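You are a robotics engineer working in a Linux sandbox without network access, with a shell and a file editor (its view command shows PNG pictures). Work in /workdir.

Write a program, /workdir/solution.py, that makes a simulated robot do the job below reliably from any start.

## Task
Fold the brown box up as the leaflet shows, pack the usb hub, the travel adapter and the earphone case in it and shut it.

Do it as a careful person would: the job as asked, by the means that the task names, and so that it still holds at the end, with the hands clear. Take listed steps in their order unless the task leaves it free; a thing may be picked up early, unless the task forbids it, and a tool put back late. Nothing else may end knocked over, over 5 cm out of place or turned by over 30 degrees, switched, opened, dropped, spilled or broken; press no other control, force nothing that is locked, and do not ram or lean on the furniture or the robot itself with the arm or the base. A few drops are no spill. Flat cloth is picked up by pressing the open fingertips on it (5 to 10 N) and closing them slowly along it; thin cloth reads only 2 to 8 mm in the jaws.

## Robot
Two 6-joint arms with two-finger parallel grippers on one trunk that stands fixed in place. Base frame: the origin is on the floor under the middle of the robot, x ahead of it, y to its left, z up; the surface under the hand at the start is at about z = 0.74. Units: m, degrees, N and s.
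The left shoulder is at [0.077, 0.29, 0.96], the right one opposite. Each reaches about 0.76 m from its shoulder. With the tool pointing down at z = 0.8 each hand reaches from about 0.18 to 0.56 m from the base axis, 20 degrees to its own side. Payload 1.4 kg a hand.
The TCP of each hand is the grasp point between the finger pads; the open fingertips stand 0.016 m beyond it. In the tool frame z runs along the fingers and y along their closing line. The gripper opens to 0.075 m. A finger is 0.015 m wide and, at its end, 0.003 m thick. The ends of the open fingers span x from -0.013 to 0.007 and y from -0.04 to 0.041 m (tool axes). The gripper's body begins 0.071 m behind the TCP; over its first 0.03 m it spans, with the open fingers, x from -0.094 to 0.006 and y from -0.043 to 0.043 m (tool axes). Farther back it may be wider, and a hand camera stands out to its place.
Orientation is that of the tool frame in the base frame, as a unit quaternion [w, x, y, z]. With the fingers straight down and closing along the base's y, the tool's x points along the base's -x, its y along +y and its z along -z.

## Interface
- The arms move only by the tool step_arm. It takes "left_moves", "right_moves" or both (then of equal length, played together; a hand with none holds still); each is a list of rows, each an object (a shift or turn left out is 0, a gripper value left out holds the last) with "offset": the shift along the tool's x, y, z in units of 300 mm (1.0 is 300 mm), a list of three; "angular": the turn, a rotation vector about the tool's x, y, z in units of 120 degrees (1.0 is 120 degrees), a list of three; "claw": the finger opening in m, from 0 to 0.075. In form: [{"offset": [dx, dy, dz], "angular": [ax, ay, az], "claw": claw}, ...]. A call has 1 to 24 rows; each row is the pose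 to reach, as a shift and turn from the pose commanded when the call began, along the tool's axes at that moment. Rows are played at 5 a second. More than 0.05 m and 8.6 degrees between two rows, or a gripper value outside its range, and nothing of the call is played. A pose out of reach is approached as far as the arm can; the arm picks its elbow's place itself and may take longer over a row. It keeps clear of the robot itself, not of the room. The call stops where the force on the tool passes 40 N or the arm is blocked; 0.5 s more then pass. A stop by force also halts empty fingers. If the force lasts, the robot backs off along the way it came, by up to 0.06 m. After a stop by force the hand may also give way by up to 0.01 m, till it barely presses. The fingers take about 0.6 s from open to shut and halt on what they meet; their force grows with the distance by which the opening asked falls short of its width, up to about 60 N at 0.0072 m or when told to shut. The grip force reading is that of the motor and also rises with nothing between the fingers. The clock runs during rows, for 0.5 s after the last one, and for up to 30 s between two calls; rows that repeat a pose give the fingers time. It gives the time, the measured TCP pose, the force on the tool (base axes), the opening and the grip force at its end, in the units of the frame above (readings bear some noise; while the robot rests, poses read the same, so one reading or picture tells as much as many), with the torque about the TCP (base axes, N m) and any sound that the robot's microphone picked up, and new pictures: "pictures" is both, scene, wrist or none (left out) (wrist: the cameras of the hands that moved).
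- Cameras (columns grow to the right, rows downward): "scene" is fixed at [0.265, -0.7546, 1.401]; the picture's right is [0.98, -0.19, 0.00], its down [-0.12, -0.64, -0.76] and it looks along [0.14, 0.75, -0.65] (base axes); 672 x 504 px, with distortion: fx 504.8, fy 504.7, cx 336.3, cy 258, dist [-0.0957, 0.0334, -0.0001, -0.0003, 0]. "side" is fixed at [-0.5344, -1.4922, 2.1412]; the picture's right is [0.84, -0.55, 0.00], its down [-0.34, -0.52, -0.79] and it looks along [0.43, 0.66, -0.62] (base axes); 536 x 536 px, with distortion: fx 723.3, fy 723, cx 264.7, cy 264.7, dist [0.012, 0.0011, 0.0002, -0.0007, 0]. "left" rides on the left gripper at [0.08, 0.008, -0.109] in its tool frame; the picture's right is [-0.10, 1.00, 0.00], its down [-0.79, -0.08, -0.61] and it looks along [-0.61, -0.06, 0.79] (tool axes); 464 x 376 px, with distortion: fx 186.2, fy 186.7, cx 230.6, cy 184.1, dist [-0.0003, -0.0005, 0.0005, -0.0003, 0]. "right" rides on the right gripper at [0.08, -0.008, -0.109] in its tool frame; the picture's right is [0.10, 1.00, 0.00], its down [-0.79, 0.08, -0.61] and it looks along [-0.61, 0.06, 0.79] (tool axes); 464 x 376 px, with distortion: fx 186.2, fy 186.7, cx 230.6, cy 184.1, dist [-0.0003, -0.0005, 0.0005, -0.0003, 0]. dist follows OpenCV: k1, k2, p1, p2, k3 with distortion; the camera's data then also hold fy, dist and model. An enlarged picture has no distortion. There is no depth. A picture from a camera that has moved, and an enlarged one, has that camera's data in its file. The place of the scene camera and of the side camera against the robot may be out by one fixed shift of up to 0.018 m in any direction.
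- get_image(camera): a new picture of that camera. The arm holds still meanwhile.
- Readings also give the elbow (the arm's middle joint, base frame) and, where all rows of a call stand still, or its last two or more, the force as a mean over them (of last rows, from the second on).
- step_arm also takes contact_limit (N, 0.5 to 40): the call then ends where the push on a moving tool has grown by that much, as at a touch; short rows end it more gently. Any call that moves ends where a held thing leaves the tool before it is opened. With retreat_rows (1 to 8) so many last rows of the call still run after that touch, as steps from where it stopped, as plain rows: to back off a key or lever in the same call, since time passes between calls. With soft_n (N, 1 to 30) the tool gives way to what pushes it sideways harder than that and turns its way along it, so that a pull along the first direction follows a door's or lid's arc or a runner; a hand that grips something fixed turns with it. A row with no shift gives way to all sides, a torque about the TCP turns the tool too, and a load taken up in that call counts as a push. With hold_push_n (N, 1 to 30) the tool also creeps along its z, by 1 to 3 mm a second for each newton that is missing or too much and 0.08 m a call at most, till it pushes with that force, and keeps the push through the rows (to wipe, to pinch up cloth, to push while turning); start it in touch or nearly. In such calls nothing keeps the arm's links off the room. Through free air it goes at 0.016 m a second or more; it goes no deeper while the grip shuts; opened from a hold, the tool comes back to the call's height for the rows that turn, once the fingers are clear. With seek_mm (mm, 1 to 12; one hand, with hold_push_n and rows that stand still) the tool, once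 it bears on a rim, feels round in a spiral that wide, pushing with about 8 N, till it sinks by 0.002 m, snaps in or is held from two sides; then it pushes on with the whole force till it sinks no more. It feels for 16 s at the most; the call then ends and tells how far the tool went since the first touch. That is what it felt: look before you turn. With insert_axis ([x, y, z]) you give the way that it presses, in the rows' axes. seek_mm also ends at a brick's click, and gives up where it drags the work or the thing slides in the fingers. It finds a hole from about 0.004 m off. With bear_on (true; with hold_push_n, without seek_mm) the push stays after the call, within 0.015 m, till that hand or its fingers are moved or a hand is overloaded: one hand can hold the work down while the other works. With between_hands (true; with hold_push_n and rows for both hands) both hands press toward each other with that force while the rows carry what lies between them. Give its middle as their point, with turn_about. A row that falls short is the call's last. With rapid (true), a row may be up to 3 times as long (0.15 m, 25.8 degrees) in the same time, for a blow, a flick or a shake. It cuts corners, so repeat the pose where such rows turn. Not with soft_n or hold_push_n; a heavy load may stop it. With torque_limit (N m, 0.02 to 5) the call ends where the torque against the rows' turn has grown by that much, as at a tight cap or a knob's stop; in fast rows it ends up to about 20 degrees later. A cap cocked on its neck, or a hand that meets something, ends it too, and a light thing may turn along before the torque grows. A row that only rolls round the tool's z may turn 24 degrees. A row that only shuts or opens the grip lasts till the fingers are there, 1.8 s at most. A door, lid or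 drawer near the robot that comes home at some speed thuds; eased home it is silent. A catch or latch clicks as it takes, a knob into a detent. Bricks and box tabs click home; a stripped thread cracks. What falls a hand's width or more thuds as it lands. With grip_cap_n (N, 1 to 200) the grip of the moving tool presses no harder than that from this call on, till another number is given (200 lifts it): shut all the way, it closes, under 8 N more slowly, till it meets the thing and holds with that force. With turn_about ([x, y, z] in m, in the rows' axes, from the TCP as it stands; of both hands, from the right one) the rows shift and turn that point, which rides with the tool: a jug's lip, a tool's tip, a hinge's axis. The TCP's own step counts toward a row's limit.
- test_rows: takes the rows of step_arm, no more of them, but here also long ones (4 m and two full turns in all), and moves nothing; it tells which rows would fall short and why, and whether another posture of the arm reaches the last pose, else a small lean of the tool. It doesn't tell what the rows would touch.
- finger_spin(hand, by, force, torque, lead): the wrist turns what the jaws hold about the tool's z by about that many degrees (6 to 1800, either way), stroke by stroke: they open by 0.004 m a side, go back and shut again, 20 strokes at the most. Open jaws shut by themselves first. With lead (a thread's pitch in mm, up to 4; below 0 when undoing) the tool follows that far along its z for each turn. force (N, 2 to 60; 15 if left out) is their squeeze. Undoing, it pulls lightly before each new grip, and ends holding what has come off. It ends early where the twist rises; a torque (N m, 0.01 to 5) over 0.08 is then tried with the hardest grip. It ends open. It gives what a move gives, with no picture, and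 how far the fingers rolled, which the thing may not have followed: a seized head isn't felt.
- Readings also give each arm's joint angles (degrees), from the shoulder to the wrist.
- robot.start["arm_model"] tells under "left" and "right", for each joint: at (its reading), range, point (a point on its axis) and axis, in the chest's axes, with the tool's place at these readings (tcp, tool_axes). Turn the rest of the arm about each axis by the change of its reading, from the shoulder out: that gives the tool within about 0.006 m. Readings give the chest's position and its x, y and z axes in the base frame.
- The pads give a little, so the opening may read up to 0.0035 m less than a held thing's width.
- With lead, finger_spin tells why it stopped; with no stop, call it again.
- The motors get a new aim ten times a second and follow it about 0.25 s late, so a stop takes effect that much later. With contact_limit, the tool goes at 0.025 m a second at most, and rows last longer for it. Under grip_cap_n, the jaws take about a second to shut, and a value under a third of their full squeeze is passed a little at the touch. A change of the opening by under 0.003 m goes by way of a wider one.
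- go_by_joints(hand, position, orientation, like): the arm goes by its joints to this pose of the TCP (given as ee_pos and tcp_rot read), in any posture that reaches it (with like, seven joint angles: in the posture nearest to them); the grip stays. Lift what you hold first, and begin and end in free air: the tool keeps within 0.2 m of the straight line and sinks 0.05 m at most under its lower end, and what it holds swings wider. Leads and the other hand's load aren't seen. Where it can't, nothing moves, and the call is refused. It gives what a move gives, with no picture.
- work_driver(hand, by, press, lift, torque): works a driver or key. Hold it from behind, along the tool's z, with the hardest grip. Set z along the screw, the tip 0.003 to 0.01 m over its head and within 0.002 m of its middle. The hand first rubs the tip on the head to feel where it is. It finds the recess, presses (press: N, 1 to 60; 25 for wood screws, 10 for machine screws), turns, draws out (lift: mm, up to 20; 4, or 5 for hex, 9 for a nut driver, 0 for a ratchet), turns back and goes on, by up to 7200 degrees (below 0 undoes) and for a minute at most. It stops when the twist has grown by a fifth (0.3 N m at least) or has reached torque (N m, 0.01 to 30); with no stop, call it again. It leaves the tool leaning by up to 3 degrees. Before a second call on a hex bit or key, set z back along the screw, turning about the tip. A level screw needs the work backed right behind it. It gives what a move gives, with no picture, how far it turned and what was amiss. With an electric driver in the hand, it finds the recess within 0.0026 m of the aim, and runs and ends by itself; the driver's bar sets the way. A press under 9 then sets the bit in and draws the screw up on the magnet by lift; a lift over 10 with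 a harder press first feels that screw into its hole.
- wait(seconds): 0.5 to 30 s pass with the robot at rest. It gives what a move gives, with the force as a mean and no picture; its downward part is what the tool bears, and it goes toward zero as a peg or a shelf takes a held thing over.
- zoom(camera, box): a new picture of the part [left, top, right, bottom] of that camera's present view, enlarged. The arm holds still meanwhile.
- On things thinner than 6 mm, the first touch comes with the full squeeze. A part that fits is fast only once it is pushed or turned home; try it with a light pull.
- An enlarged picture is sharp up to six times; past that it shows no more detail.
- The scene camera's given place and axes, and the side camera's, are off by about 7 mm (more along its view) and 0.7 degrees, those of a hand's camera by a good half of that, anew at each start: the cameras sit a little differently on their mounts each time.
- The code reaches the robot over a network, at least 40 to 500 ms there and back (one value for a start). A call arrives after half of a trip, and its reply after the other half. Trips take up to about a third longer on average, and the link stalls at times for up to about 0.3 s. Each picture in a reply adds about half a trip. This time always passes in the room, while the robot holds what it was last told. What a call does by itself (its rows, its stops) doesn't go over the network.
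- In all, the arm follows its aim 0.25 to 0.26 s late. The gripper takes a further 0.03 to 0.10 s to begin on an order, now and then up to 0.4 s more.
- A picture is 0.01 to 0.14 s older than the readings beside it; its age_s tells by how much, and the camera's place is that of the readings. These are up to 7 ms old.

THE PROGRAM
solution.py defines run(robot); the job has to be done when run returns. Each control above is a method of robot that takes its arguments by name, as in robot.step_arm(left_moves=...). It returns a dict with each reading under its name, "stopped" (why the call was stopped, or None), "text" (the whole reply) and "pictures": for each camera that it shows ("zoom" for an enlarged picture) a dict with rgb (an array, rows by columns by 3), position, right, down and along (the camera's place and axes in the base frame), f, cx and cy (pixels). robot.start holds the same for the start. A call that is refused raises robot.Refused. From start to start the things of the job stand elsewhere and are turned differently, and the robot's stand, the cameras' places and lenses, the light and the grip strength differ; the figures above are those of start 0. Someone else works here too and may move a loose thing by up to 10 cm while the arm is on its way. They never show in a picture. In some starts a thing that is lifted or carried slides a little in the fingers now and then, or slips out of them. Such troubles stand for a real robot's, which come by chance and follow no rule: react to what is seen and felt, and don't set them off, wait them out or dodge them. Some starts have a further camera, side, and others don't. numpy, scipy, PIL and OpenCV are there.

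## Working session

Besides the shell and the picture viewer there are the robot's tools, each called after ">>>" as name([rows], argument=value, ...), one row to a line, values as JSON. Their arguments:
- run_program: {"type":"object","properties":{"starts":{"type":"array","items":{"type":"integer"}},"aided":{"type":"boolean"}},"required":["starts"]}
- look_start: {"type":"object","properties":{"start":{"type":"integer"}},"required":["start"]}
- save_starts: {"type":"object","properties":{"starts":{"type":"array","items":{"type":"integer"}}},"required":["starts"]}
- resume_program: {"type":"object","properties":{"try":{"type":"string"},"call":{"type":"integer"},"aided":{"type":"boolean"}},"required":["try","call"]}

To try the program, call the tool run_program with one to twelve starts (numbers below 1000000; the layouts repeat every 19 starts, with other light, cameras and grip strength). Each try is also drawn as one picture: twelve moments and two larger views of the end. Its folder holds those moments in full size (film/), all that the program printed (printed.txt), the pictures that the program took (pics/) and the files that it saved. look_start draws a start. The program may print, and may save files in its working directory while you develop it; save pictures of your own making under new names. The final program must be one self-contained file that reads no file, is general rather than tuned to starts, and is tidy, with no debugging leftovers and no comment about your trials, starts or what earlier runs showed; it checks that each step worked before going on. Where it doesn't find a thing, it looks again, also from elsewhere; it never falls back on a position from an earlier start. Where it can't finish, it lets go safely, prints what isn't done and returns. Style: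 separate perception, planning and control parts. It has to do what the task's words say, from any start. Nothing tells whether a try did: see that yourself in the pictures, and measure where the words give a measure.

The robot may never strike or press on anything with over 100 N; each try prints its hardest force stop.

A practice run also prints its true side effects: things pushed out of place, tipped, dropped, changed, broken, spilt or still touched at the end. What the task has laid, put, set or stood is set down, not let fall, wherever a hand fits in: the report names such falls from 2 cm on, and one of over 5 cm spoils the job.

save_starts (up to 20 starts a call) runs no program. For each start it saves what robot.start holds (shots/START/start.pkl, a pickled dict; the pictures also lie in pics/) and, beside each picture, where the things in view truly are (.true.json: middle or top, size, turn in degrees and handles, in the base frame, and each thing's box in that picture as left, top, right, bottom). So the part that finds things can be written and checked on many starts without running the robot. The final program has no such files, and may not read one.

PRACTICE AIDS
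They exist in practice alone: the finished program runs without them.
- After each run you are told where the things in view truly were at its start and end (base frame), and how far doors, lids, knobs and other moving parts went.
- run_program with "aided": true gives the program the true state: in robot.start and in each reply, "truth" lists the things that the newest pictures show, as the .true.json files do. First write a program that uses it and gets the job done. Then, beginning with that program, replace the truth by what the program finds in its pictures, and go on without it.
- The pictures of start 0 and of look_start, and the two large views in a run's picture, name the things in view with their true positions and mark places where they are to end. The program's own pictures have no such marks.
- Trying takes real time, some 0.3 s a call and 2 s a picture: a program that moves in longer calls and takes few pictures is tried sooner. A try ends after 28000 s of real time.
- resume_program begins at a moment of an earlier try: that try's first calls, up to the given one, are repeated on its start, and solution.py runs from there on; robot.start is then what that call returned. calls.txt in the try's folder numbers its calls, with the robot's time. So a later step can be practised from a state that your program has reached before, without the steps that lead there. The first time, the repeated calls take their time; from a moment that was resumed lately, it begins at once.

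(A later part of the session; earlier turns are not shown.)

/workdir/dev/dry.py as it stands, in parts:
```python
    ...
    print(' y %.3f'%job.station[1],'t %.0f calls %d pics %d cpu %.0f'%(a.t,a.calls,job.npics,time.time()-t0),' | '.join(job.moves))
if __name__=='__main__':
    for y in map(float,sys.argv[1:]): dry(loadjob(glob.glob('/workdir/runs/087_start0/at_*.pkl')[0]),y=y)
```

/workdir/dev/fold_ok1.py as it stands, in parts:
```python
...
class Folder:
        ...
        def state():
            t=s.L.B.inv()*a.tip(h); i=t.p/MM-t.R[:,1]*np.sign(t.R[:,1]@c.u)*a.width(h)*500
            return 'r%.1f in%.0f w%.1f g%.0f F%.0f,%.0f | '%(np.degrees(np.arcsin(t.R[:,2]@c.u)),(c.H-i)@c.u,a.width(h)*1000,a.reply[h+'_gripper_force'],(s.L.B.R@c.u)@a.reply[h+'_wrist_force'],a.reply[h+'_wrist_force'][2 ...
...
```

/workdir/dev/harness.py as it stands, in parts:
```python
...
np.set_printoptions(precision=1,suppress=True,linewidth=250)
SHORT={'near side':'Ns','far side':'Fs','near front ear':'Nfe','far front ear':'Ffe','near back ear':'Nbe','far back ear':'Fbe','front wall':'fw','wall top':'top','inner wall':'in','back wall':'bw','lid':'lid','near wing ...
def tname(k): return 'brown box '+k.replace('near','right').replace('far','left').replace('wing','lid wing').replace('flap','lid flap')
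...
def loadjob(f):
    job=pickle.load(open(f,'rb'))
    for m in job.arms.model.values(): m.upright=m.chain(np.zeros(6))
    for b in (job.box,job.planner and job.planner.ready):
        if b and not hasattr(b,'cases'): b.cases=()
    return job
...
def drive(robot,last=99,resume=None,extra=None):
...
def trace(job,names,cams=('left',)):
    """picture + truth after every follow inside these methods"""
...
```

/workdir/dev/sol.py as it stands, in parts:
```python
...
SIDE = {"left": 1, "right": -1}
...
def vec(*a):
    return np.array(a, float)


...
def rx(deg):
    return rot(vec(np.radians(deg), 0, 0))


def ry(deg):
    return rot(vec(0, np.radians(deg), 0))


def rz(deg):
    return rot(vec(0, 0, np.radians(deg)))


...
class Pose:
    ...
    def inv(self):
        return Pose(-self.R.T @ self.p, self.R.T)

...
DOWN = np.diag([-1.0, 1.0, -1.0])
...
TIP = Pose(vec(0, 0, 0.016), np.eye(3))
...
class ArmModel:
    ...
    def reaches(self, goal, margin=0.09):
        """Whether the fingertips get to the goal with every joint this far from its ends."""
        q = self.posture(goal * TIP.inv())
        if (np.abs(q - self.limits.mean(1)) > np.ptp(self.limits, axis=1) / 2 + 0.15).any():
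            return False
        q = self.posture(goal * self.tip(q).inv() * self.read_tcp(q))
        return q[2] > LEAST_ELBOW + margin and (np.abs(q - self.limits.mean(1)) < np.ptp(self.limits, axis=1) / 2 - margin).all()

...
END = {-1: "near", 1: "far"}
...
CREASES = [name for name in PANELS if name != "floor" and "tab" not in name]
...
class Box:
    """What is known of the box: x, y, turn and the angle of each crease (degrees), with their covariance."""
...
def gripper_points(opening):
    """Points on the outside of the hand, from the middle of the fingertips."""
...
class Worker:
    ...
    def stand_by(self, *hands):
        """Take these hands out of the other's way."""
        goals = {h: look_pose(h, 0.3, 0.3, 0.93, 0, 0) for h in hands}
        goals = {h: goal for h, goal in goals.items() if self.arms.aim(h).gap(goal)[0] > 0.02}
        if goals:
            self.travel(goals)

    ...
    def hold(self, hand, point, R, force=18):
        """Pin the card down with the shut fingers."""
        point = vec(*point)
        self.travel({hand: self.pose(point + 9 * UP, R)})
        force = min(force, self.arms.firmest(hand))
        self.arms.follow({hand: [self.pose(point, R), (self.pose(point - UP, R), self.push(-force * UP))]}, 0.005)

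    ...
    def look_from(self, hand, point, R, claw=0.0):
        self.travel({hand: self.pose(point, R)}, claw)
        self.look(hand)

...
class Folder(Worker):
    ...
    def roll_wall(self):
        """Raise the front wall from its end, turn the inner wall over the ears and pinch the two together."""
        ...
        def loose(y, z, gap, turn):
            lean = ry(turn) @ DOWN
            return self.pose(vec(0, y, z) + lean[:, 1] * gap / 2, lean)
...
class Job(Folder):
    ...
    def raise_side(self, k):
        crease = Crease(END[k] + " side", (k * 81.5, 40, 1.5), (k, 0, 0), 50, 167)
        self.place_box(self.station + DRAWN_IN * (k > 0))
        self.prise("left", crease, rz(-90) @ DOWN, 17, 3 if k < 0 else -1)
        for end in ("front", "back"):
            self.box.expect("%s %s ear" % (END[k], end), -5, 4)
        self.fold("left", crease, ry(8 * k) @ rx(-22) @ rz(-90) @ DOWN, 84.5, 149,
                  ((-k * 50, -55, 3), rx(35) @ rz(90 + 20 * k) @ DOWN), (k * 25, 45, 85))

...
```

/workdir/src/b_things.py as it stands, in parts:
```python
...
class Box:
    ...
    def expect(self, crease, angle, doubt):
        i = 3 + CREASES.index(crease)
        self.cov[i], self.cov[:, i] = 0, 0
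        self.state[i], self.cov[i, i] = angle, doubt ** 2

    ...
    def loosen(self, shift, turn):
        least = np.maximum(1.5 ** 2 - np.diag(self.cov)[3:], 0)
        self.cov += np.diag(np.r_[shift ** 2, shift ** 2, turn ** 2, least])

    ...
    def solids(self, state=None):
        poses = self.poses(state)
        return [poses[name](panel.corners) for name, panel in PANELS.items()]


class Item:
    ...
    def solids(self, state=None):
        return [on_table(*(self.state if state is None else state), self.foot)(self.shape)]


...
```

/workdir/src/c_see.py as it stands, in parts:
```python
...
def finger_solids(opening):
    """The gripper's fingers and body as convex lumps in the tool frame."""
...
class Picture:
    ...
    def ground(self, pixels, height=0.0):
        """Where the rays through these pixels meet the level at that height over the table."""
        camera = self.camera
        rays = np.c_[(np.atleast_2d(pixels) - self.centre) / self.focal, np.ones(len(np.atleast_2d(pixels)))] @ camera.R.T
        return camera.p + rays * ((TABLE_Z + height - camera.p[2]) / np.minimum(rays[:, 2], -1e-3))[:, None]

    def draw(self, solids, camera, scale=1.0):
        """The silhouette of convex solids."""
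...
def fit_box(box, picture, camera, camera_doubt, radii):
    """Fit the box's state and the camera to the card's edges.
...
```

```bash
cd /workdir; cut -c1-200 runs/093_start4/log.txt; ls runs/093_start4/pics | tail -30 | grep png | tr '\n' ' '
```

```text
[192 510] END real 0
[225 516]  look l 391 54 3.0 (399 46 2) Ns=12(12) Fs=84(84) a96/1.00
[229 526]   T  l [-84.9  41.6  74.2] e[-0.8  1.9 -0.8] F[0 0 0] w45 r [ 47.1 -57.7   4.1] e[-2.9 -2.7  2.1] F[  0   0 -18] w0 box 399 46 2 z0 Ns=12
[233 533]   T  l [-106.8   43.4    3.7] e[2.4 3.4 0.6] F[ 5  0 -1] w46 r [ 47.3 -57.7   4.1] e[-2.7 -2.7  2.1] F[  0   0 -18] w0 box 400 46 2 z0 Ns=12
[235 538]   T  l [-63.1  35.9  44.2] e[11.3 -4.1  4.9] F[2 0 1] w45 r [ 49.4 -56.1   4.3] e[-0.6 -1.1  2.3] F[  0   0 -18] w0 box 405 50 -1 z0 Ns=14
[237 540]   T  l [-37.4  29.9  53.6] e[ 23.3 -10.1  10. ] F[4 0 0] w45 r [ 49.5 -56.    4.3] e[-0.5 -1.   2.3] F[  0   0 -18] w0 box 405 50 -1 z0 Ns=14
[239 544]   T  l [-49.1  59.9  21.4] e[-14.4  19.9 -13.7] F[ 0  2 -4] w45 r [ 49.5 -56.    4.3] e[-0.5 -1.   2.3] F[  0   0 -18] w0 box 405 50 -1 z0 Ns=14
[241 546]   T  l [-22.8  37.2  30.9] e[ 7.6 -2.8 -0. ] F[ 2 -1 -3] w45 r [ 49.6 -56.    4.3] e[-0.4 -1.   2.3] F[  0   0 -18] w0 box 405 51 -1 z0 Ns=14
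[244 555]   T  l [-72.   43.1  43.3] e[-1.1  3.1  0.9] F[0 0 0] w45 r [ 49.7 -56.    4.4] e[-0.3 -1.   2.4] F[  0   0 -18] w0 box 405 51 -1 z0 Ns=14
[244 555]  sweep near side top 149 felt 148
263_left.png 267_left.png 272_left.png 276_left.png 278_left.png 280_left.png 282_left.png 284_left.png 288_left.png 
```

```bash
cd /workdir; cat > dev/mos.py <<'E'
import sys,cv2,numpy as np
def mos(files,cols=3,crop=None,scale=1,out='/workdir/pics/m.png',gain=True):
    ims=[]
    for f in files:
        im=cv2.imread(f) if isinstance(f,str) else f
        if crop: im=im[crop[1]:crop[3],crop[0]:crop[2]]
        if gain and isinstance(f,str): im=(255*np.clip(im/np.percentile(im,99),0,1)**0.7).astype(np.uint8)
        ims.append(cv2.resize(im,None,fx=scale,fy=scale,interpolation=cv2.INTER_CUBIC))
    while len(ims)%cols: ims.append(ims[0]*0)
    cv2.imwrite(out,np.vstack([np.hstack(ims[i:i+cols]) for i in range(0,len(ims),cols)]))
E
cd dev; python -c "
from mos import *
mos(['../runs/093_start4/pics/%d_left.png'%n for n in (267,276,278)],3,(60,30,400,300),1.3)"
```

```text
(no output)
```

View /workdir/pics/m.png

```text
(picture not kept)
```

```bash
cd /workdir/dev; cat > views.py <<'E'
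"""which views tell a crease's angle? prints the worst sigma over some angles and the least silhouette difference to wrong angles"""
from harness import *
import sys,itertools
job=loadjob('/workdir/runs/092_start0/at_%s.pkl'%sorted(int(f[3:-4]) for f in os.listdir('/workdir/runs/092_start0') if f.startswith('at_'))[2])
class Fake(Picture):
    cam=None
    def __init__(s,hand,pose,w):
        s.model=job.arms.model[hand]; s.focal=vec(186,186); s.centre=vec(231,184); s.shape=(376,464); s.cam=pose*TIP.inv()*s.model.mount
        s.clear=cv2.erode(1-s.draw(finger_solids(w),s.model.mount),np.ones((9,9)),borderValue=0)>0
        v,u=np.indices(s.shape); g=s.ground(np.c_[u.ravel(),v.ravel()]); s.clear&=((g[:,0]>.19)&(g[:,0]<.68)&(g[:,1]<.36)&(g[:,1]>-.4)).reshape(s.shape)
    camera=property(lambda s:s.cam)
sol.card_edges=lambda p,at,out,r:(np.zeros(len(at)),np.ones(len(at),bool),np.ones(len(at),bool))
def rate(pic,base,name,angles,loose,wrong):
    sig=0; diff=1e9
    for a in angles:
        b=Box(.395,.05,0)
        for k,v in base.items(): b.expect(k,v,loose.get(k,1.5))
        b.expect(name,a,25); b.loosen(.006,2)
        st,_,cov,n,_=sol.fit_box(b,pic,pic.cam,(.002,.008),(2,)); i=3+CREASES.index(name); sig=max(sig,np.sqrt(cov[i,i]))
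        m=pic.draw(b.solids(),pic.cam)&pic.clear
        for w in wrong:
            if abs(w-a)>=25: s=b.state.copy(); s[i]=w; diff=min(diff,int(((pic.draw(b.solids(s),pic.cam)&pic.clear)!=m).sum()))
    return sig,diff
def search(title,hands,base,name,angles,loose,wrong,xs,ys,zs,Rs,top=4):
    job.box=Box(.395,.05,0); out=[]
    for h,x,y,z,(lx,ly,hd) in itertools.product(hands,xs,ys,zs,Rs):
        pose=job.pose((x,y,z),rx(lx)@ry(ly)@rz(hd)@DOWN)
        if not job.arms.model[h].reaches(pose,.15) or pose(gripper_points(0))[:,0].min()<.19: continue
        s,d=rate(Fake(h,pose,0),base,name,angles,loose,wrong); out.append((round(s,1),d,h[0],x,y,z,lx,ly,hd))
    print(title); 
    for o in sorted(out,key=lambda o:o[0]+600/(o[1]+1))[:top]: print('   ',o)
if __name__=='__main__':
  Rs=[(0,0,0),(0,-15,0),(0,0,-90),(0,0,-45),(0,0,45),(-22,0,-90)]
  for k in (1,-1):
    e=END[k]; base={'inner wall':18,e+' front ear':0,e+' back ear':0,**({'far side':86} if k<0 else {})}
    search(e+' side small',['left'],base,e+' side',(7,22,45),{},(5,14,30,47,70),(-90,-40,10,60),(-40,0,40),(75,),Rs)
    search(e+' side big',['left'],base,e+' side',(84,),{e+' front ear':15,e+' back ear':15},(14,47),(-90,-40,10,60),(-40,0,40),(75,),Rs)
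  base={'inner wall':18,'far side':86,'near side':86}
  for k in (1,-1):
    for h,p in (('left','front'),('right','back')):
        search('%s %s ear'%(END[k],p),[h],base,'%s %s ear'%(END[k],p),(-40,-10,85),{},(-40,-10,40,85),(-60,0,60),[SIDE[h]*y for y in (30,80)],(80,),[(0,0,0),(0,0,-60*SIDE[h]),(0,0,-90*SIDE[h]),(0,0,-120*SIDE[h]),(0,0,60*SIDE[h])],3)
E
nohup python -u views.py > views.txt 2>&1 &
cat > exp.py <<'E'
from harness import *
def run(robot):
    job=drive(robot,last=0,resume='/workdir/runs/092_start1/at_304.pkl'); job.watch=['front wall','wall top','inner wall']; a=job.arms
    job.stand_by("right")
    job.look_from("left", (0, 170, 95), rx(-25) @ DOWN)
    job.hold("right", (0, -56, 3), rx(35) @ rz(90) @ DOWN)
    trace(job,['roll_wall']); f=a.follow
    def split(ways,*x,**k):
        if list(ways)==['left'] and isinstance(ways['left'],list) and isinstance(ways['left'][0],tuple):
            for w in ways['left']: f({'left':[w]},*x,**k)
        else: f(ways,*x,**k)
    a.follow=split
    try: job.roll_wall()
    except Trouble as e: print(e)
E
```

```text
(no output)
```

>>> resume_program(try="092_start1", call=304, aided=true)

```text
start 1: the program ran to its end; ended at 721 s after 49 calls; force stops 0; side effects: kit box is still touched; kit box inner is still touched; picture: runs/094_start1/film.png
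truly, at the start (base frame, m): brown box middle [0.357, -0.096, 0.741], turned -175.0 degrees; usb hub middle [0.551, 0.055, 0.749], turned 100.0 degrees; brown box inside top [0.357, -0.098, 0.743], turned -175.0 degrees; travel adapter middle [0.583, 0.181, 0.754], turned -69.0 degrees; earphone case middle [0.557, -0.272, 0.752], turned 179.0 degrees; brown box back wall middle [0.366, -0.208, 0.741], turned to -0.0 degrees (shut 90.0, open 0.0); brown box left back ear middle [0.473, -0.199, 0.741], turned to 0.0 degrees (shut 90.0, open 0.0); brown box right back ear middle [0.259, -0.216, 0.741], turned to 0.0 degrees (shut 90.0, open 0.0); brown box lid middle [0.375, -0.314, 0.741], turned to 0.0 degrees (shut 90.0, open 0.0); brown box left side middle [0.464, -0.087, 0.741], turned to -0.0 degrees (shut 90.0, open 0.0); brown box right side middle [0.25, -0.105, 0.741], turned to -0.0 degrees (shut 90.0, open 0.0); brown box left lid wing middle [0.471, -0.31, 0.741], turned to 0.0 degrees (shut 90.0, open 0.0); brown box right lid wing middle [0.278, -0.326, 0.741], turned to 0.0 degrees (shut 90.0, open 0.0); door lever middle [0.089, 0.514, 1.021], turned to -0.0 degrees (shut 0.0, open 40.0); brown box front wall middle [0.348, 0.016, 0.741], turned to -0.0 degrees (shut 90.0, open 0.0); brown box lid flap middle [0.383, -0.417, 0.741], turned to 0.0 degrees (shut 90.0, open 0.0)
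truly, at the end (base frame, m): brown box middle [0.405, 0.024, 0.741], turned 178.0 degrees; usb hub middle [0.513, 0.305, 0.749], turned 179.0 degrees; brown box inside top [0.405, 0.022, 0.743], turned 178.0 degrees; travel adapter middle [0.585, 0.182, 0.754], turned -70.0 degrees; earphone case middle [0.38, 0.306, 0.752], turned 180.0 degrees; brown box wall top middle [0.408, 0.105, 0.794], turned to 56.4 degrees (shut 90.0, open 0.0); brown box inner wall middle [0.407, 0.077, 0.797], turned to 28.4 degrees (shut 90.0, open 0.0); brown box front wall middle [0.408, 0.109, 0.767], turned to 92.3 degrees (shut 90.0, open 0.0); brown box back wall middle [0.401, -0.088, 0.741], turned to 0.2 degrees (shut 90.0, open 0.0); brown box right back ear middle [0.345, -0.056, 0.77], turned to 92.5 degrees (shut 90.0, open 0.0); brown box left back ear middle [0.458, -0.06, 0.77], turned to 92.8 degrees (shut 90.0, open 0.0); brown box left front ear middle [0.465, 0.095, 0.77], turned to 110.1 degrees (shut 90.0, open 0.0); brown box right front ear middle [0.351, 0.1, 0.77], turned to 109.2 degrees (shut 90.0, open 0.0); brown box right side middle [0.32, 0.027, 0.767], turned to 82.8 degrees (shut 90.0, open 0.0); brown box left side middle [0.49, 0.021, 0.767], turned to 82.7 degrees (shut 90.0, open 0.0); brown box lid middle [0.396, -0.195, 0.742], turned to -0.2 degrees (shut 90.0, open 0.0)
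truly, parts that move: brown box back wall turns from 90 (shut) to 0 (open) degrees: -0 at the start, -0.2 to 0.3 on the way, 0.2 at the end; brown box left back ear turns from 90 (shut) to 0 (open) degrees: 0 at the start, -4.8 to 159.4 on the way, 92.8 at the end; brown box right back ear turns from 90 (shut) to 0 (open) degrees: 0 at the start, -19.6 to 158.9 on the way, 92.5 at the end; brown box lid turns from 90 (shut) to 0 (open) degrees: 0 at the start, -0.3 to 0.1 on the way, -0.2 at the end; brown box left side turns from 90 (shut) to 0 (open) degrees: -0 at the start, -0.1 to 136.9 on the way, 82.7 at the end; brown box right side turns from 90 (shut) to 0 (open) degrees: -0 at the start, -0 to 143.3 on the way, 82.8 at the end; brown box left lid wing turns from 90 (shut) to 0 (open) degrees: 0 at the start, 0 to 0.2 on the way, 0.2 at the end; brown box right lid wing turns from 90 (shut) to 0 (open) degrees: 0 at the start, 0 to 0.2 on the way, 0.2 at the end
ok 304
the front wall isn't rolled in
```

```bash
cd /workdir; sed 's/ r \[.*w0 box/ box/' runs/094_start1/log.txt | cut -c1-170; cat dev/views.txt | sed 's/np.float64//'
```

```text
[304 661] END real 0
[308 668]  look l 397 30 -1.6 (405 24 -2) Nfe=87(86) Nbe=87 in=20(21) a214/0.96
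[313 679]   T  l [ -4.7 207.8  37.7] e[-4.7  0.8 -5.1] F[0 0 0] w0 box 405 24 -2 z0 fw=0 top=2 in=21
[315 681]   T  l [ -3.1 206.6  11.5] e[-3.1 -0.4 -2.5] F[0 0 0] w0 box 405 24 -2 z0 fw=0 top=2 in=21
[317 683]   T  l [  0.2 202.7   1.6] e[ 0.2 -0.3 -0.4] F[0 0 0] w0 box 405 24 -2 z0 fw=0 top=2 in=21
[319 685]   T  l [ -2.1 184.9   0.9] e[-2.1 -5.1 -1.1] F[ 0 -1  0] w0 box 405 24 -2 z0 fw=0 top=2 in=21
[321 687]   T  l [ -2.3 181.9   1.6] e[-2.3 -6.1 -1.4] F[ 0 -3  0] w0 box 405 24 -2 z0 fw=-0 top=2 in=21
[323 689]   T  l [ -3.  176.5  16.9] e[-3.  -6.5 -1.1] F[ 0 -3  0] w0 box 405 24 -2 z0 fw=4 top=5 in=28
[325 691]   T  l [ -3.  167.7  31.9] e[-3.  -4.3 -4.1] F[ 0 -2  0] w0 box 405 24 -2 z0 fw=10 top=8 in=32
[327 694]   T  l [ -3.3 151.6  47.2] e[-3.3 -0.4 -4.8] F[ 0 -2  0] w0 box 405 24 -2 z0 fw=17 top=12 in=41
[329 696]   T  l [ -0.4 119.9  62.2] e[-0.4 -0.1  2.2] F[ 0 -2  0] w0 box 405 24 -2 z0 fw=53 top=9 in=32
[331 698]   T  l [  0.1 140.4  49.1] e[0.1 0.  0.8] F[ 0 -2  0] w48 box 405 24 -2 z0 fw=56 top=6 in=27
[333 700]   T  l [ -0.3 122.1  54.8] e[-0.3 -2.3 -2.5] F[ 0 -2  0] w48 box 405 24 -2 z0 fw=72 top=5 in=27
[335 702]   T  l [  0.1 106.9  56.9] e[ 0.1 -1.4 -2.4] F[ 0 -2  0] w48 box 405 24 -2 z0 fw=84 top=5 in=27
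[337 704]   T  l [ 0.1 98.  56.8] e[ 0.1  1.2 -0.2] F[ 0 -2  0] w48 box 405 24 -2 z0 fw=90 top=7 in=28
[339 706]   T  l [ 0.  91.7 55.1] e[0.  5.3 2. ] F[ 0 -2 -1] w48 box 405 24 -2 z0 fw=92 top=15 in=39
[341 708]   T  l [-0.6 89.1 53.6] e[-0.6  8.8  5.6] F[ 0 -2 -2] w48 box 405 24 -2 z0 fw=94 top=24 in=43
[343 710]   T  l [ 0.3 82.  51.4] e[0.3 3.6 7.6] F[ 0 -3 -4] w46 box 405 24 -2 z0 fw=94 top=39 in=42
[345 712]   T  l [ 1.2 80.3 52.4] e[ 1.2  2.5 12.9] F[ 0 -4 -6] w45 box 405 24 -2 z0 fw=94 top=40 in=43
[347 714]   T  l [ 1.  78.1 52.7] e[ 1.  -1.6 19.8] F[ 0 -4 -7] w40 box 405 24 -2 z0 fw=94 top=42 in=43
[349 715]   T  l [ 1.6 74.5 54.1] e[ 1.6 -7.4 26.9] F[ 0 -4 -7] w30 box 405 24 -2 z0 fw=93 top=45 in=43
[351 717]   T  l [ 2.3 71.3 54.3] e[  2.3 -11.7  31.3] F[ 0  0 -3] w20 box 405 24 -2 z0 fw=93 top=46 in=43
[353 721]   T  l [ 3.1 74.3 54.6] e[ 3.1 -8.7 33.6] F[ 0  0 -4] w0 box 405 24 -2 z0 fw=92 top=56 in=28
far side small
    ((2.0), 844, 'l', 60, 40, 75, 0, 0, 45)
    ((2.1), 852, 'l', 60, -40, 75, 0, -15, 0)
    ((2.2), 770, 'l', 60, 0, 75, 0, -15, 0)
    ((2.5), 687, 'l', 60, 40, 75, 0, -15, 0)
far side big
    ((0.9), 3090, 'l', 60, 0, 75, 0, 0, 45)
    ((0.9), 2388, 'l', 60, 40, 75, 0, 0, -45)
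    ((0.9), 1802, 'l', 60, 40, 75, 0, 0, 0)
    ((1.2), 6143, 'l', 60, -40, 75, -22, 0, -90)
near side small
    ((1.1), 6158, 'l', -90, -40, 75, 0, 0, 0)
    ((1.2), 5764, 'l', -90, 0, 75, 0, 0, 0)
    ((1.3), 5499, 'l', -90, 40, 75, 0, 0, 0)
    ((1.4), 10084, 'l', -40, 0, 75, 0, -15, 0)
near side big
    ((0.4), 10160, 'l', -40, 0, 75, 0, 0, 45)
    ((0.5), 10803, 'l', -40, -40, 75, 0, 0, 45)
    ((0.5), 9135, 'l', -40, 40, 75, 0, 0, 45)
    ((0.4), 2837, 'l', 10, 40, 75, 0, 0, 0)
far front ear
    ((1.1), 1304, 'l', -60, 30, 80, 0, 0, -60)
    ((1.4), 547, 'l', 0, 30, 80, 0, 0, 0)
    ((2.2), 343, 'l', -60, 80, 80, 0, 0, 60)
far back ear
    ((1.0), 1272, 'r', -60, -30, 80, 0, 0, 60)
    ((2.3), 341, 'r', -60, -80, 80, 0, 0, -60)
    ((4.0), 87, 'r', 0, -80, 80, 0, 0, -60)
near front ear
    ((0.9), 1095, 'l', 60, 30, 80, 0, 0, -120)
    ((1.2), 811, 'l', 0, 30, 80, 0, 0, -120)
    ((2.2), 868, 'l', 60, 80, 80, 0, 0, 60)
near back ear
    ((1.0), 819, 'r', 0, -30, 80, 0, 0, 120)
    ((2.1), 836, 'r', 60, -80, 80, 0, 0, -60)
    ((5.1), 408, 'r', -60, -30, 80, 0, 0, 120)
```

```bash
cd /workdir; ls; ls src dev; wc -l src/*.py; cat solution.py; cat dev/exp.py
```

```text
dev
pics
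runs
sheet.py
shots
solution.py
src
start0
t.py
dev:
__pycache__
cal.pkl
calib.pkl
cl1.py
cl2.py
clear.pkl
clear2.pkl
clear_a.pkl
core.py
ctl.py
dbg.py
dry.py
e1.py
ed.py
exp.py
exp_survey_old.py
fold.py
fold_ok1.py
geo.py
harness.py
k.pkl
kin.py
lay.py
lib0.py
mkcal.py
mos.py
ortho.py
reach.py
rep.py
sol.py
spheres.pkl
t.py
t2.py
views.py
views.txt
vis.py
vz.py

src:
a_geo.py
b_things.py
build.py
c_see.py
d_plan.py
e_arms.py
f_work.py
g_fold.py
h_job.py
  211 src/a_geo.py
  146 src/b_things.py
    3 src/build.py
  406 src/c_see.py
  296 src/d_plan.py
  175 src/e_arms.py
  212 src/f_work.py
  273 src/g_fold.py
  153 src/h_job.py
 1875 total
import sys; sys.path.insert(0,'/workdir/dev')
from exp import run
from harness import *
def run(robot):
    job=drive(robot,last=0,resume='/workdir/runs/092_start1/at_304.pkl'); job.watch=['front wall','wall top','inner wall']; a=job.arms
    job.stand_by("right")
    job.look_from("left", (0, 170, 95), rx(-25) @ DOWN)
    job.hold("right", (0, -56, 3), rx(35) @ rz(90) @ DOWN)
    trace(job,['roll_wall']); f=a.follow
    def split(ways,*x,**k):
        if list(ways)==['left'] and isinstance(ways['left'],list) and isinstance(ways['left'][0],tuple):
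            for w in ways['left']: f({'left':[w]},*x,**k)
        else: f(ways,*x,**k)
    a.follow=split
    try: job.roll_wall()
    except Trouble as e: print(e)
```

```bash
cd /workdir; cat src/a_geo.py src/b_things.py
```

```text
import re
from collections import namedtuple
from contextlib import suppress
from functools import cache, partial
from itertools import islice

import cv2
import numpy as np

HANDS = ("left", "right")
SIDE = {"left": 1, "right": -1}
OTHER = {"left": "right", "right": "left"}
TABLE_Z = 0.74
MM = 0.001


# ---------------------------------------------------------------- geometry

def vec(*a):
    return np.array(a, float)


def unit(v):
    v = np.asarray(v, float)
    return v / np.linalg.norm(v)


def cross(a, b):
    return vec(a[1] * b[2] - a[2] * b[1], a[2] * b[0] - a[0] * b[2], a[0] * b[1] - a[1] * b[0])


def rot(v):
    """Rotation matrix of a rotation vector."""
    return cv2.Rodrigues(np.asarray(v, float))[0]


def rotvec(R):
    """Rotation vector of a rotation matrix."""
    v = 0.5 * vec(R[2, 1] - R[1, 2], R[0, 2] - R[2, 0], R[1, 0] - R[0, 1])
    s, c = np.linalg.norm(v), 0.5 * (np.trace(R) - 1)
    if s > 1e-6:
        return v * np.arctan2(s, c) / s
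    return v if c > 0 else cv2.Rodrigues(R)[0].ravel()


def rx(deg):
    return rot(vec(np.radians(deg), 0, 0))


def ry(deg):
    return rot(vec(0, np.radians(deg), 0))


def rz(deg):
    return rot(vec(0, 0, np.radians(deg)))


def nearest_rotation(M):
    u, _, v = np.linalg.svd(M)
    return u @ v


def from_quat(q):
    w, x, y, z = unit(q)
    return np.array([[1 - 2 * (y * y + z * z), 2 * (x * y - z * w), 2 * (x * z + y * w)],
                     [2 * (x * y + z * w), 1 - 2 * (x * x + z * z), 2 * (y * z - x * w)],
                     [2 * (x * z - y * w), 2 * (y * z + x * w), 1 - 2 * (x * x + y * y)]])


def to_quat(R):
    v = rotvec(R)
    a = np.linalg.norm(v)
    return [float(np.cos(a / 2))] + (v * 0.5 * np.sinc(a / 2 / np.pi)).tolist()


class Pose:
    """A rigid frame: origin p and axes R."""

    def __init__(self, p, R):
        self.p, self.R = np.asarray(p, float), R

    def __mul__(self, other):
        return Pose(self.p + self.R @ other.p, self.R @ other.R)

    def __call__(self, points):
        return np.asarray(points, float) @ self.R.T + self.p

    def inv(self):
        return Pose(-self.R.T @ self.p, self.R.T)

    def shifted(self, d):
        return Pose(self.p + d, self.R)

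    def toward(self, other, t):
        return Pose(self.p + (other.p - self.p) * t, self.R @ rot(rotvec(self.R.T @ other.R) * t))

    def gap(self, other):
        """Distance and angle (degrees) to another frame."""
        return np.linalg.norm(other.p - self.p), np.degrees(np.linalg.norm(rotvec(self.R.T @ other.R)))


UP = vec(0, 0, 1)
DOWN = np.diag([-1.0, 1.0, -1.0])


# ---------------------------------------------------------------- arm model

JOINTS = [0, 1, 3, 4, 5, 6]
TIP = Pose(vec(0, 0, 0.016), np.eye(3))
LEAST_ELBOW = np.radians(42)


class ArmModel:
    """Kinematics as the motors read them, and as the hand camera shows them to be."""

    # joint zeros, base shift, base tilt, sag, link lengths, camera shift, camera turn
    PRIOR = np.r_[0.02, 0.02, 0.02, 0.10, 0.05, 0.05, [0.02] * 3, [0.02] * 3,
                  0.001, 0.002, 0.006, 0.006, [0.003] * 2, [0.004] * 3, [0.006] * 3]

    def __init__(self, model, chest):
        self.zero = np.radians(np.array(model["at"])[JOINTS])
        self.limits = np.radians(np.array(model["range"])[JOINTS])
        self.points = np.array(model["point"])[JOINTS] + chest
        self.axes = np.array([unit(a) for a in np.array(model["axis"])[JOINTS]])
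        self.tool = Pose(np.array(model["tcp"]) + chest, nearest_rotation(np.array(model["tool_axes"]).T))
        self.errors = np.zeros(len(self.PRIOR))
        self.mount, self.upright = None, self.chain(np.zeros(6))

    def chain(self, q):
        """The TCP, and each joint's point and axis."""
        R, t = np.eye(3), np.zeros(3)
        points, axes = [], []
        for a, p, d in zip(self.axes, self.points, q - self.zero):
            points.append(R @ p + t)
            axes.append(R @ a)
            R = R @ rot(a * d)
            t = points[-1] - R @ p
        return Pose(t, R) * self.tool, np.array(points), np.array(axes)

    def read_tcp(self, q):
        return self.chain(q)[0]

    def true_tcp(self, q, errors=None):
        e = self.errors if errors is None else errors
        tcp, points, axes = self.chain(q)
        centres = np.array([(points[1] + points[2]) / 2, (points[2] + points[3]) / 2, points[4],
                            tcp(vec(-0.044, 0, -0.1))])
        weights = vec(13.7, 9.8, 6.9, 8.8)
        q = q + e[:6]
        for j in range(1, 5):
            first = min(j - 1, 3)
            lever = weights[first:] @ (centres[first:] - points[j])
            q[j] += e[11 + j] * (axes[j][1] * lever[0] - axes[j][0] * lever[1])
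        tcp, points, _ = self.chain(q)
        p = tcp.p + e[16] * unit(points[2] - points[1]) + e[17] * unit(points[3] - points[2])
        tilt = rot(e[9:12])
        return Pose(self.points[0] + tilt @ (p - self.points[0]) + e[6:9], tilt @ tcp.R)

    def tip(self, q):
        return self.true_tcp(q) * TIP

    def true_mount(self, errors=None):
        e = self.errors if errors is None else errors
        return Pose(self.mount.p + e[18:21], rot(e[21:24]) @ self.mount.R)

    def camera(self, q, errors=None):
        return self.true_tcp(q, errors) * self.true_mount(errors)

    def posture(self, goal):
        """The joint angles, elbow up, at which the motors read the TCP at the goal; the arm is stretched if it is too far."""
        tcp, points, axes = self.upright
        wrist = goal(tcp.inv()(vec(points[5, 0], points[0, 1], points[5, 2]))) - (*points[0, :2], points[1, 2])
        bearing = np.degrees(np.arctan2(wrist[1], wrist[0]))
        tool = rz(-bearing) @ goal.R
        pitch = np.arctan2(tool[0, 2], tool[2, 2]) % (2 * np.pi)
        (_, _, upper), (back, _, along), link = points[2] - points[1], points[3] - points[2], points[5, 2] - points[3, 2]
        out = np.hypot(*wrist[:2]) - (points[1, 0] - points[0, 0]) - link * np.sin(pitch)
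        up, fore = wrist[2] - link * np.cos(pitch), np.hypot(back, along)
        bend = np.arccos(np.clip((out ** 2 + up ** 2 - upper ** 2 - fore ** 2) / (2 * upper * fore), -1, 1))
        shoulder = np.arctan2(out, up) - np.arctan2(fore * np.sin(bend), upper + fore * np.cos(bend))
        elbow = bend - np.arctan2(back, along)
        M = ry(-np.degrees(pitch)) @ tool @ tcp.R.T
        return vec(np.radians(bearing) * axes[0, 2], shoulder, elbow, pitch - shoulder - elbow,
                   np.arctan2(axes[4, 0] * M[2, 1], M[1, 1]), np.arctan2(M[0, 2], M[0, 0]))

    def reaches(self, goal, margin=0.09):
        """Whether the fingertips get to the goal with every joint this far from its ends."""
        q = self.posture(goal * TIP.inv())
        if (np.abs(q - self.limits.mean(1)) > np.ptp(self.limits, axis=1) / 2 + 0.15).any():
            return False
        q = self.posture(goal * self.tip(q).inv() * self.read_tcp(q))
        return q[2] > LEAST_ELBOW + margin and (np.abs(q - self.limits.mean(1)) < np.ptp(self.limits, axis=1) / 2 - margin).all()

    def solve(self, goal, q, forward=None, margin=0.0):
        """Joint angles near q that bring the fingertips (or another frame) to goal, and what is left over."""
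        forward = forward or self.tip
        low, high = self.limits[:, 0] + margin, self.limits[:, 1] - margin
        if margin:
            low[2] = LEAST_ELBOW
        for _ in range(40):
            now = forward(q)
            miss = np.r_[goal.p - now.p, 0.2 * rotvec(goal.R @ now.R.T)]
            if np.linalg.norm(miss) < 2e-5:
                break
            _, points, axes = self.chain(q)
            J = np.vstack([np.cross(axes, now.p - points).T, 0.2 * axes.T])
            step = np.linalg.solve(J.T @ J + 2e-5 * np.eye(6), J.T @ miss)
            q, last = np.clip(q + step * min(1, 0.3 / np.abs(step).max()), low, high), q
            if np.abs(q - last).max() < 1e-5:
                break
        return q, np.linalg.norm(miss)
# ---------------------------------------------------------------- models of the things

def prism(outline, height):
    """Corners (m) of an outline (mm) at the bottom and at that height."""
    return np.array([[(x, y, z) for x, y in outline] for z in (0, height)]) * MM


def both_halves(half):
    return half + [(-x, y) for x, y in half[::-1]]


def rectangle(a, b):
    return both_halves([(a, b), (a, -b)])


class Panel:
    """A piece of the blank. Box frame (mm): from the middle of the floor, X to the far side, Y to the front wall."""

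    def __init__(self, parent, hinge, out, outline):
        self.parent, self.hinge, self.axis = parent, vec(*hinge, 1.5) * MM, cross(vec(*out, 0), UP)
        self.corners = prism(outline, 3).reshape(-1, 3)
        points, ways = [], []
        for a, b in zip(np.array(outline), np.roll(outline, -1, 0)):
            length = np.linalg.norm(b - a)
            for s in np.linspace(3, length - 3, int(length / 5)) if length > 10 else []:
                points.append(a + (b - a) * s / length)
                ways.append(np.r_[(b - a) / length, 0])
        self.rim, self.ways = prism(points, 3), np.array(ways)
        edge = np.array(outline, np.float32)
        grid = [(x, y) for x in np.arange(edge[:, 0].min(), edge[:, 0].max() + 1, 3, float)
                for y in np.arange(edge[:, 1].min(), edge[:, 1].max() + 1, 3, float)]
        self.skin = prism([p for p in grid if cv2.pointPolygonTest(edge, p, True) > -1.5], 3).reshape(-1, 3)


def blank_panels():
    panels = {
        "floor": Panel(None, (0, 0), (1, 0), both_halves([(81.5, 86.6), (81.5, -86.5)])),
        "front wall": Panel("floor", (0, 86.6), (0, 1), both_halves([(82.3, 137.8), (82.3, 86.6)])),
        "wall top": Panel("front wall", (0, 137.8), (0, 1), both_halves([(78.1, 144.5), (78.5, 137.8)])),
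        "inner wall": Panel("wall top", (0, 144.5), (0, 1), both_halves([(75.3, 192.3), (78.1, 144.5)])),
        "back wall": Panel("floor", (0, -86.5), (0, -1), both_halves([(81, -86.5), (81, -137.4)])),
        "lid": Panel("back wall", (0, -137.4), (0, -1), both_halves([(77.2, -137.4), (77.2, -300.7)])),
        "flap": Panel("lid", (0, -300.7), (0, -1), both_halves([(71.1, -300.7), (60, -340.8)]))}
    for k, end in END.items():
        for name, parent, hinge, out, outline in [
                ("side", "floor", (81.5, 0), (1, 0), [(81.5, 83.3), (131.5, 83.3), (131.5, -83.3), (81.5, -83.3)]),
                ("front ear", end + " side", (0, 83.3), (0, 1),
                 [(84.3, 83.3), (84.3, 142.2), (120, 142.2), (129.7, 122.4), (129.7, 83.3)]),
                ("back ear", end + " side", (0, -83.3), (0, -1),
                 [(129.7, -83.3), (129.7, -120.5), (119.7, -140.6), (84, -140.6), (84, -83.3)]),
                ("wing", "lid", (77.2, 0), (1, 0),
                 [(77.2, -143), (84.6, -144.6), (94.1, -150.7), (103.4, -160.9), (111.6, -174.4), (118.8, -189.8),
                  (118.8, -275.6), (77.2, -290.7)]),
                ("tab", "inner wall", (0, 0), (0, 1), [(27.3, 192.3), (29, 195.2), (60, 195.2), (61.5, 192.3)])]:
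            panels[end + " " + name] = Panel(parent, vec(*hinge) * (k, 1), vec(*out) * (k, 1),
                                             np.array(outline) * (k, 1))
    return panels


END = {-1: "near", 1: "far"}
PANELS = blank_panels()
CREASES = [name for name in PANELS if name != "floor" and "tab" not in name]


def on_table(x, y, yaw, height=0.0):
    return Pose(vec(x, y, TABLE_Z + height), rz(yaw))


class Box:
    """What is known of the box: x, y, turn and the angle of each crease (degrees), with their covariance."""

    def __init__(self, x, y, yaw):
        self.state = np.r_[x, y, yaw, np.zeros(len(CREASES))]
        self.cov = np.diag(np.r_[1e-8, 1e-8, 1e-4, np.full(len(CREASES), 0.1)])
        self.cases = ()

    @property
    def frame(self):
        return on_table(*self.state[:3])

    def angle(self, crease):
        return self.state[3 + CREASES.index(crease)]

    def doubt(self, crease):
        i = 3 + CREASES.index(crease)
        return np.sqrt(self.cov[i, i])

    def expect(self, crease, angle, doubt):
        i = 3 + CREASES.index(crease)
        self.cov[i], self.cov[:, i] = 0, 0
        self.state[i], self.cov[i, i] = angle, doubt ** 2

    def either(self, *cases):
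        """Some creases stand in one of these ways (angles and doubt); till a picture tells, in the first."""
        self.cases = cases[1:] and cases
        angles, doubt = cases[0]
        for crease, angle in angles.items():
            self.expect(crease, angle, doubt)

    def loosen(self, shift, turn):
        least = np.maximum(1.5 ** 2 - np.diag(self.cov)[3:], 0)
        self.cov += np.diag(np.r_[shift ** 2, shift ** 2, turn ** 2, least])

    def poses(self, state=None):
        """For each panel, what takes its points from the flat blank to where they are."""
        state = self.state if state is None else state
        angles, poses = dict(zip(CREASES, np.radians(state[3:]))), {None: on_table(*state[:3])}
        for name, panel in PANELS.items():
            R = rot(panel.axis * angles.get(name, 0))
            poses[name] = poses[panel.parent] * Pose(panel.hinge - R @ panel.hinge, R)
        return poses

    def solids(self, state=None):
        poses = self.poses(state)
        return [poses[name](panel.corners) for name, panel in PANELS.items()]


class Item:
    """A thing to pack: a block (mm) that lies at x, y and a turn.

    The part that shows its colour is given by the rounding of its corners and its insets at some heights."""

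    def __init__(self, name, colour, size, rounding, insets):
        self.name, self.colour, self.size = name, colour, vec(*size)
        self.state, self.foot = None, 0.0
        self.sole = MM * np.array([(x * size[0], y * size[1], 0) for x in np.linspace(-0.5, 0.5, 9)
                                   for y in np.linspace(-0.5, 0.5, 5)])
        self.shape = MM * np.array([(u * (size[0] / 2 - rounding + r * c), v * (size[1] / 2 - rounding + r * s), z)
                                    for z, r in [(z, rounding - inset) for z, inset in insets.items()]
                                    for c, s in ((1, 0.27), (0.73, 0.73), (0.27, 1)) for u in (-1, 1) for v in (-1, 1)])

    @property
    def frame(self):
        return on_table(*self.state, self.foot)

    @property
    def block(self):
        return self.frame(prism(rectangle(*self.size[:2] / 2), self.size[2]).reshape(-1, 3))

    def solids(self, state=None):
        return [on_table(*(self.state if state is None else state), self.foot)(self.shape)]


ITEMS = [("usb hub", "grey", (95, 32, 18), 3, {16: 0.5, 18: 1}),
         ("travel adapter", "orange", (52, 40, 28), 6, {1: 3, 4: 1, 24: 1, 27: 3}),
         ("earphone case", "green", (62, 44, 24), 13, {1: 6, 6: 0, 18: 0, 23: 6})]
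```

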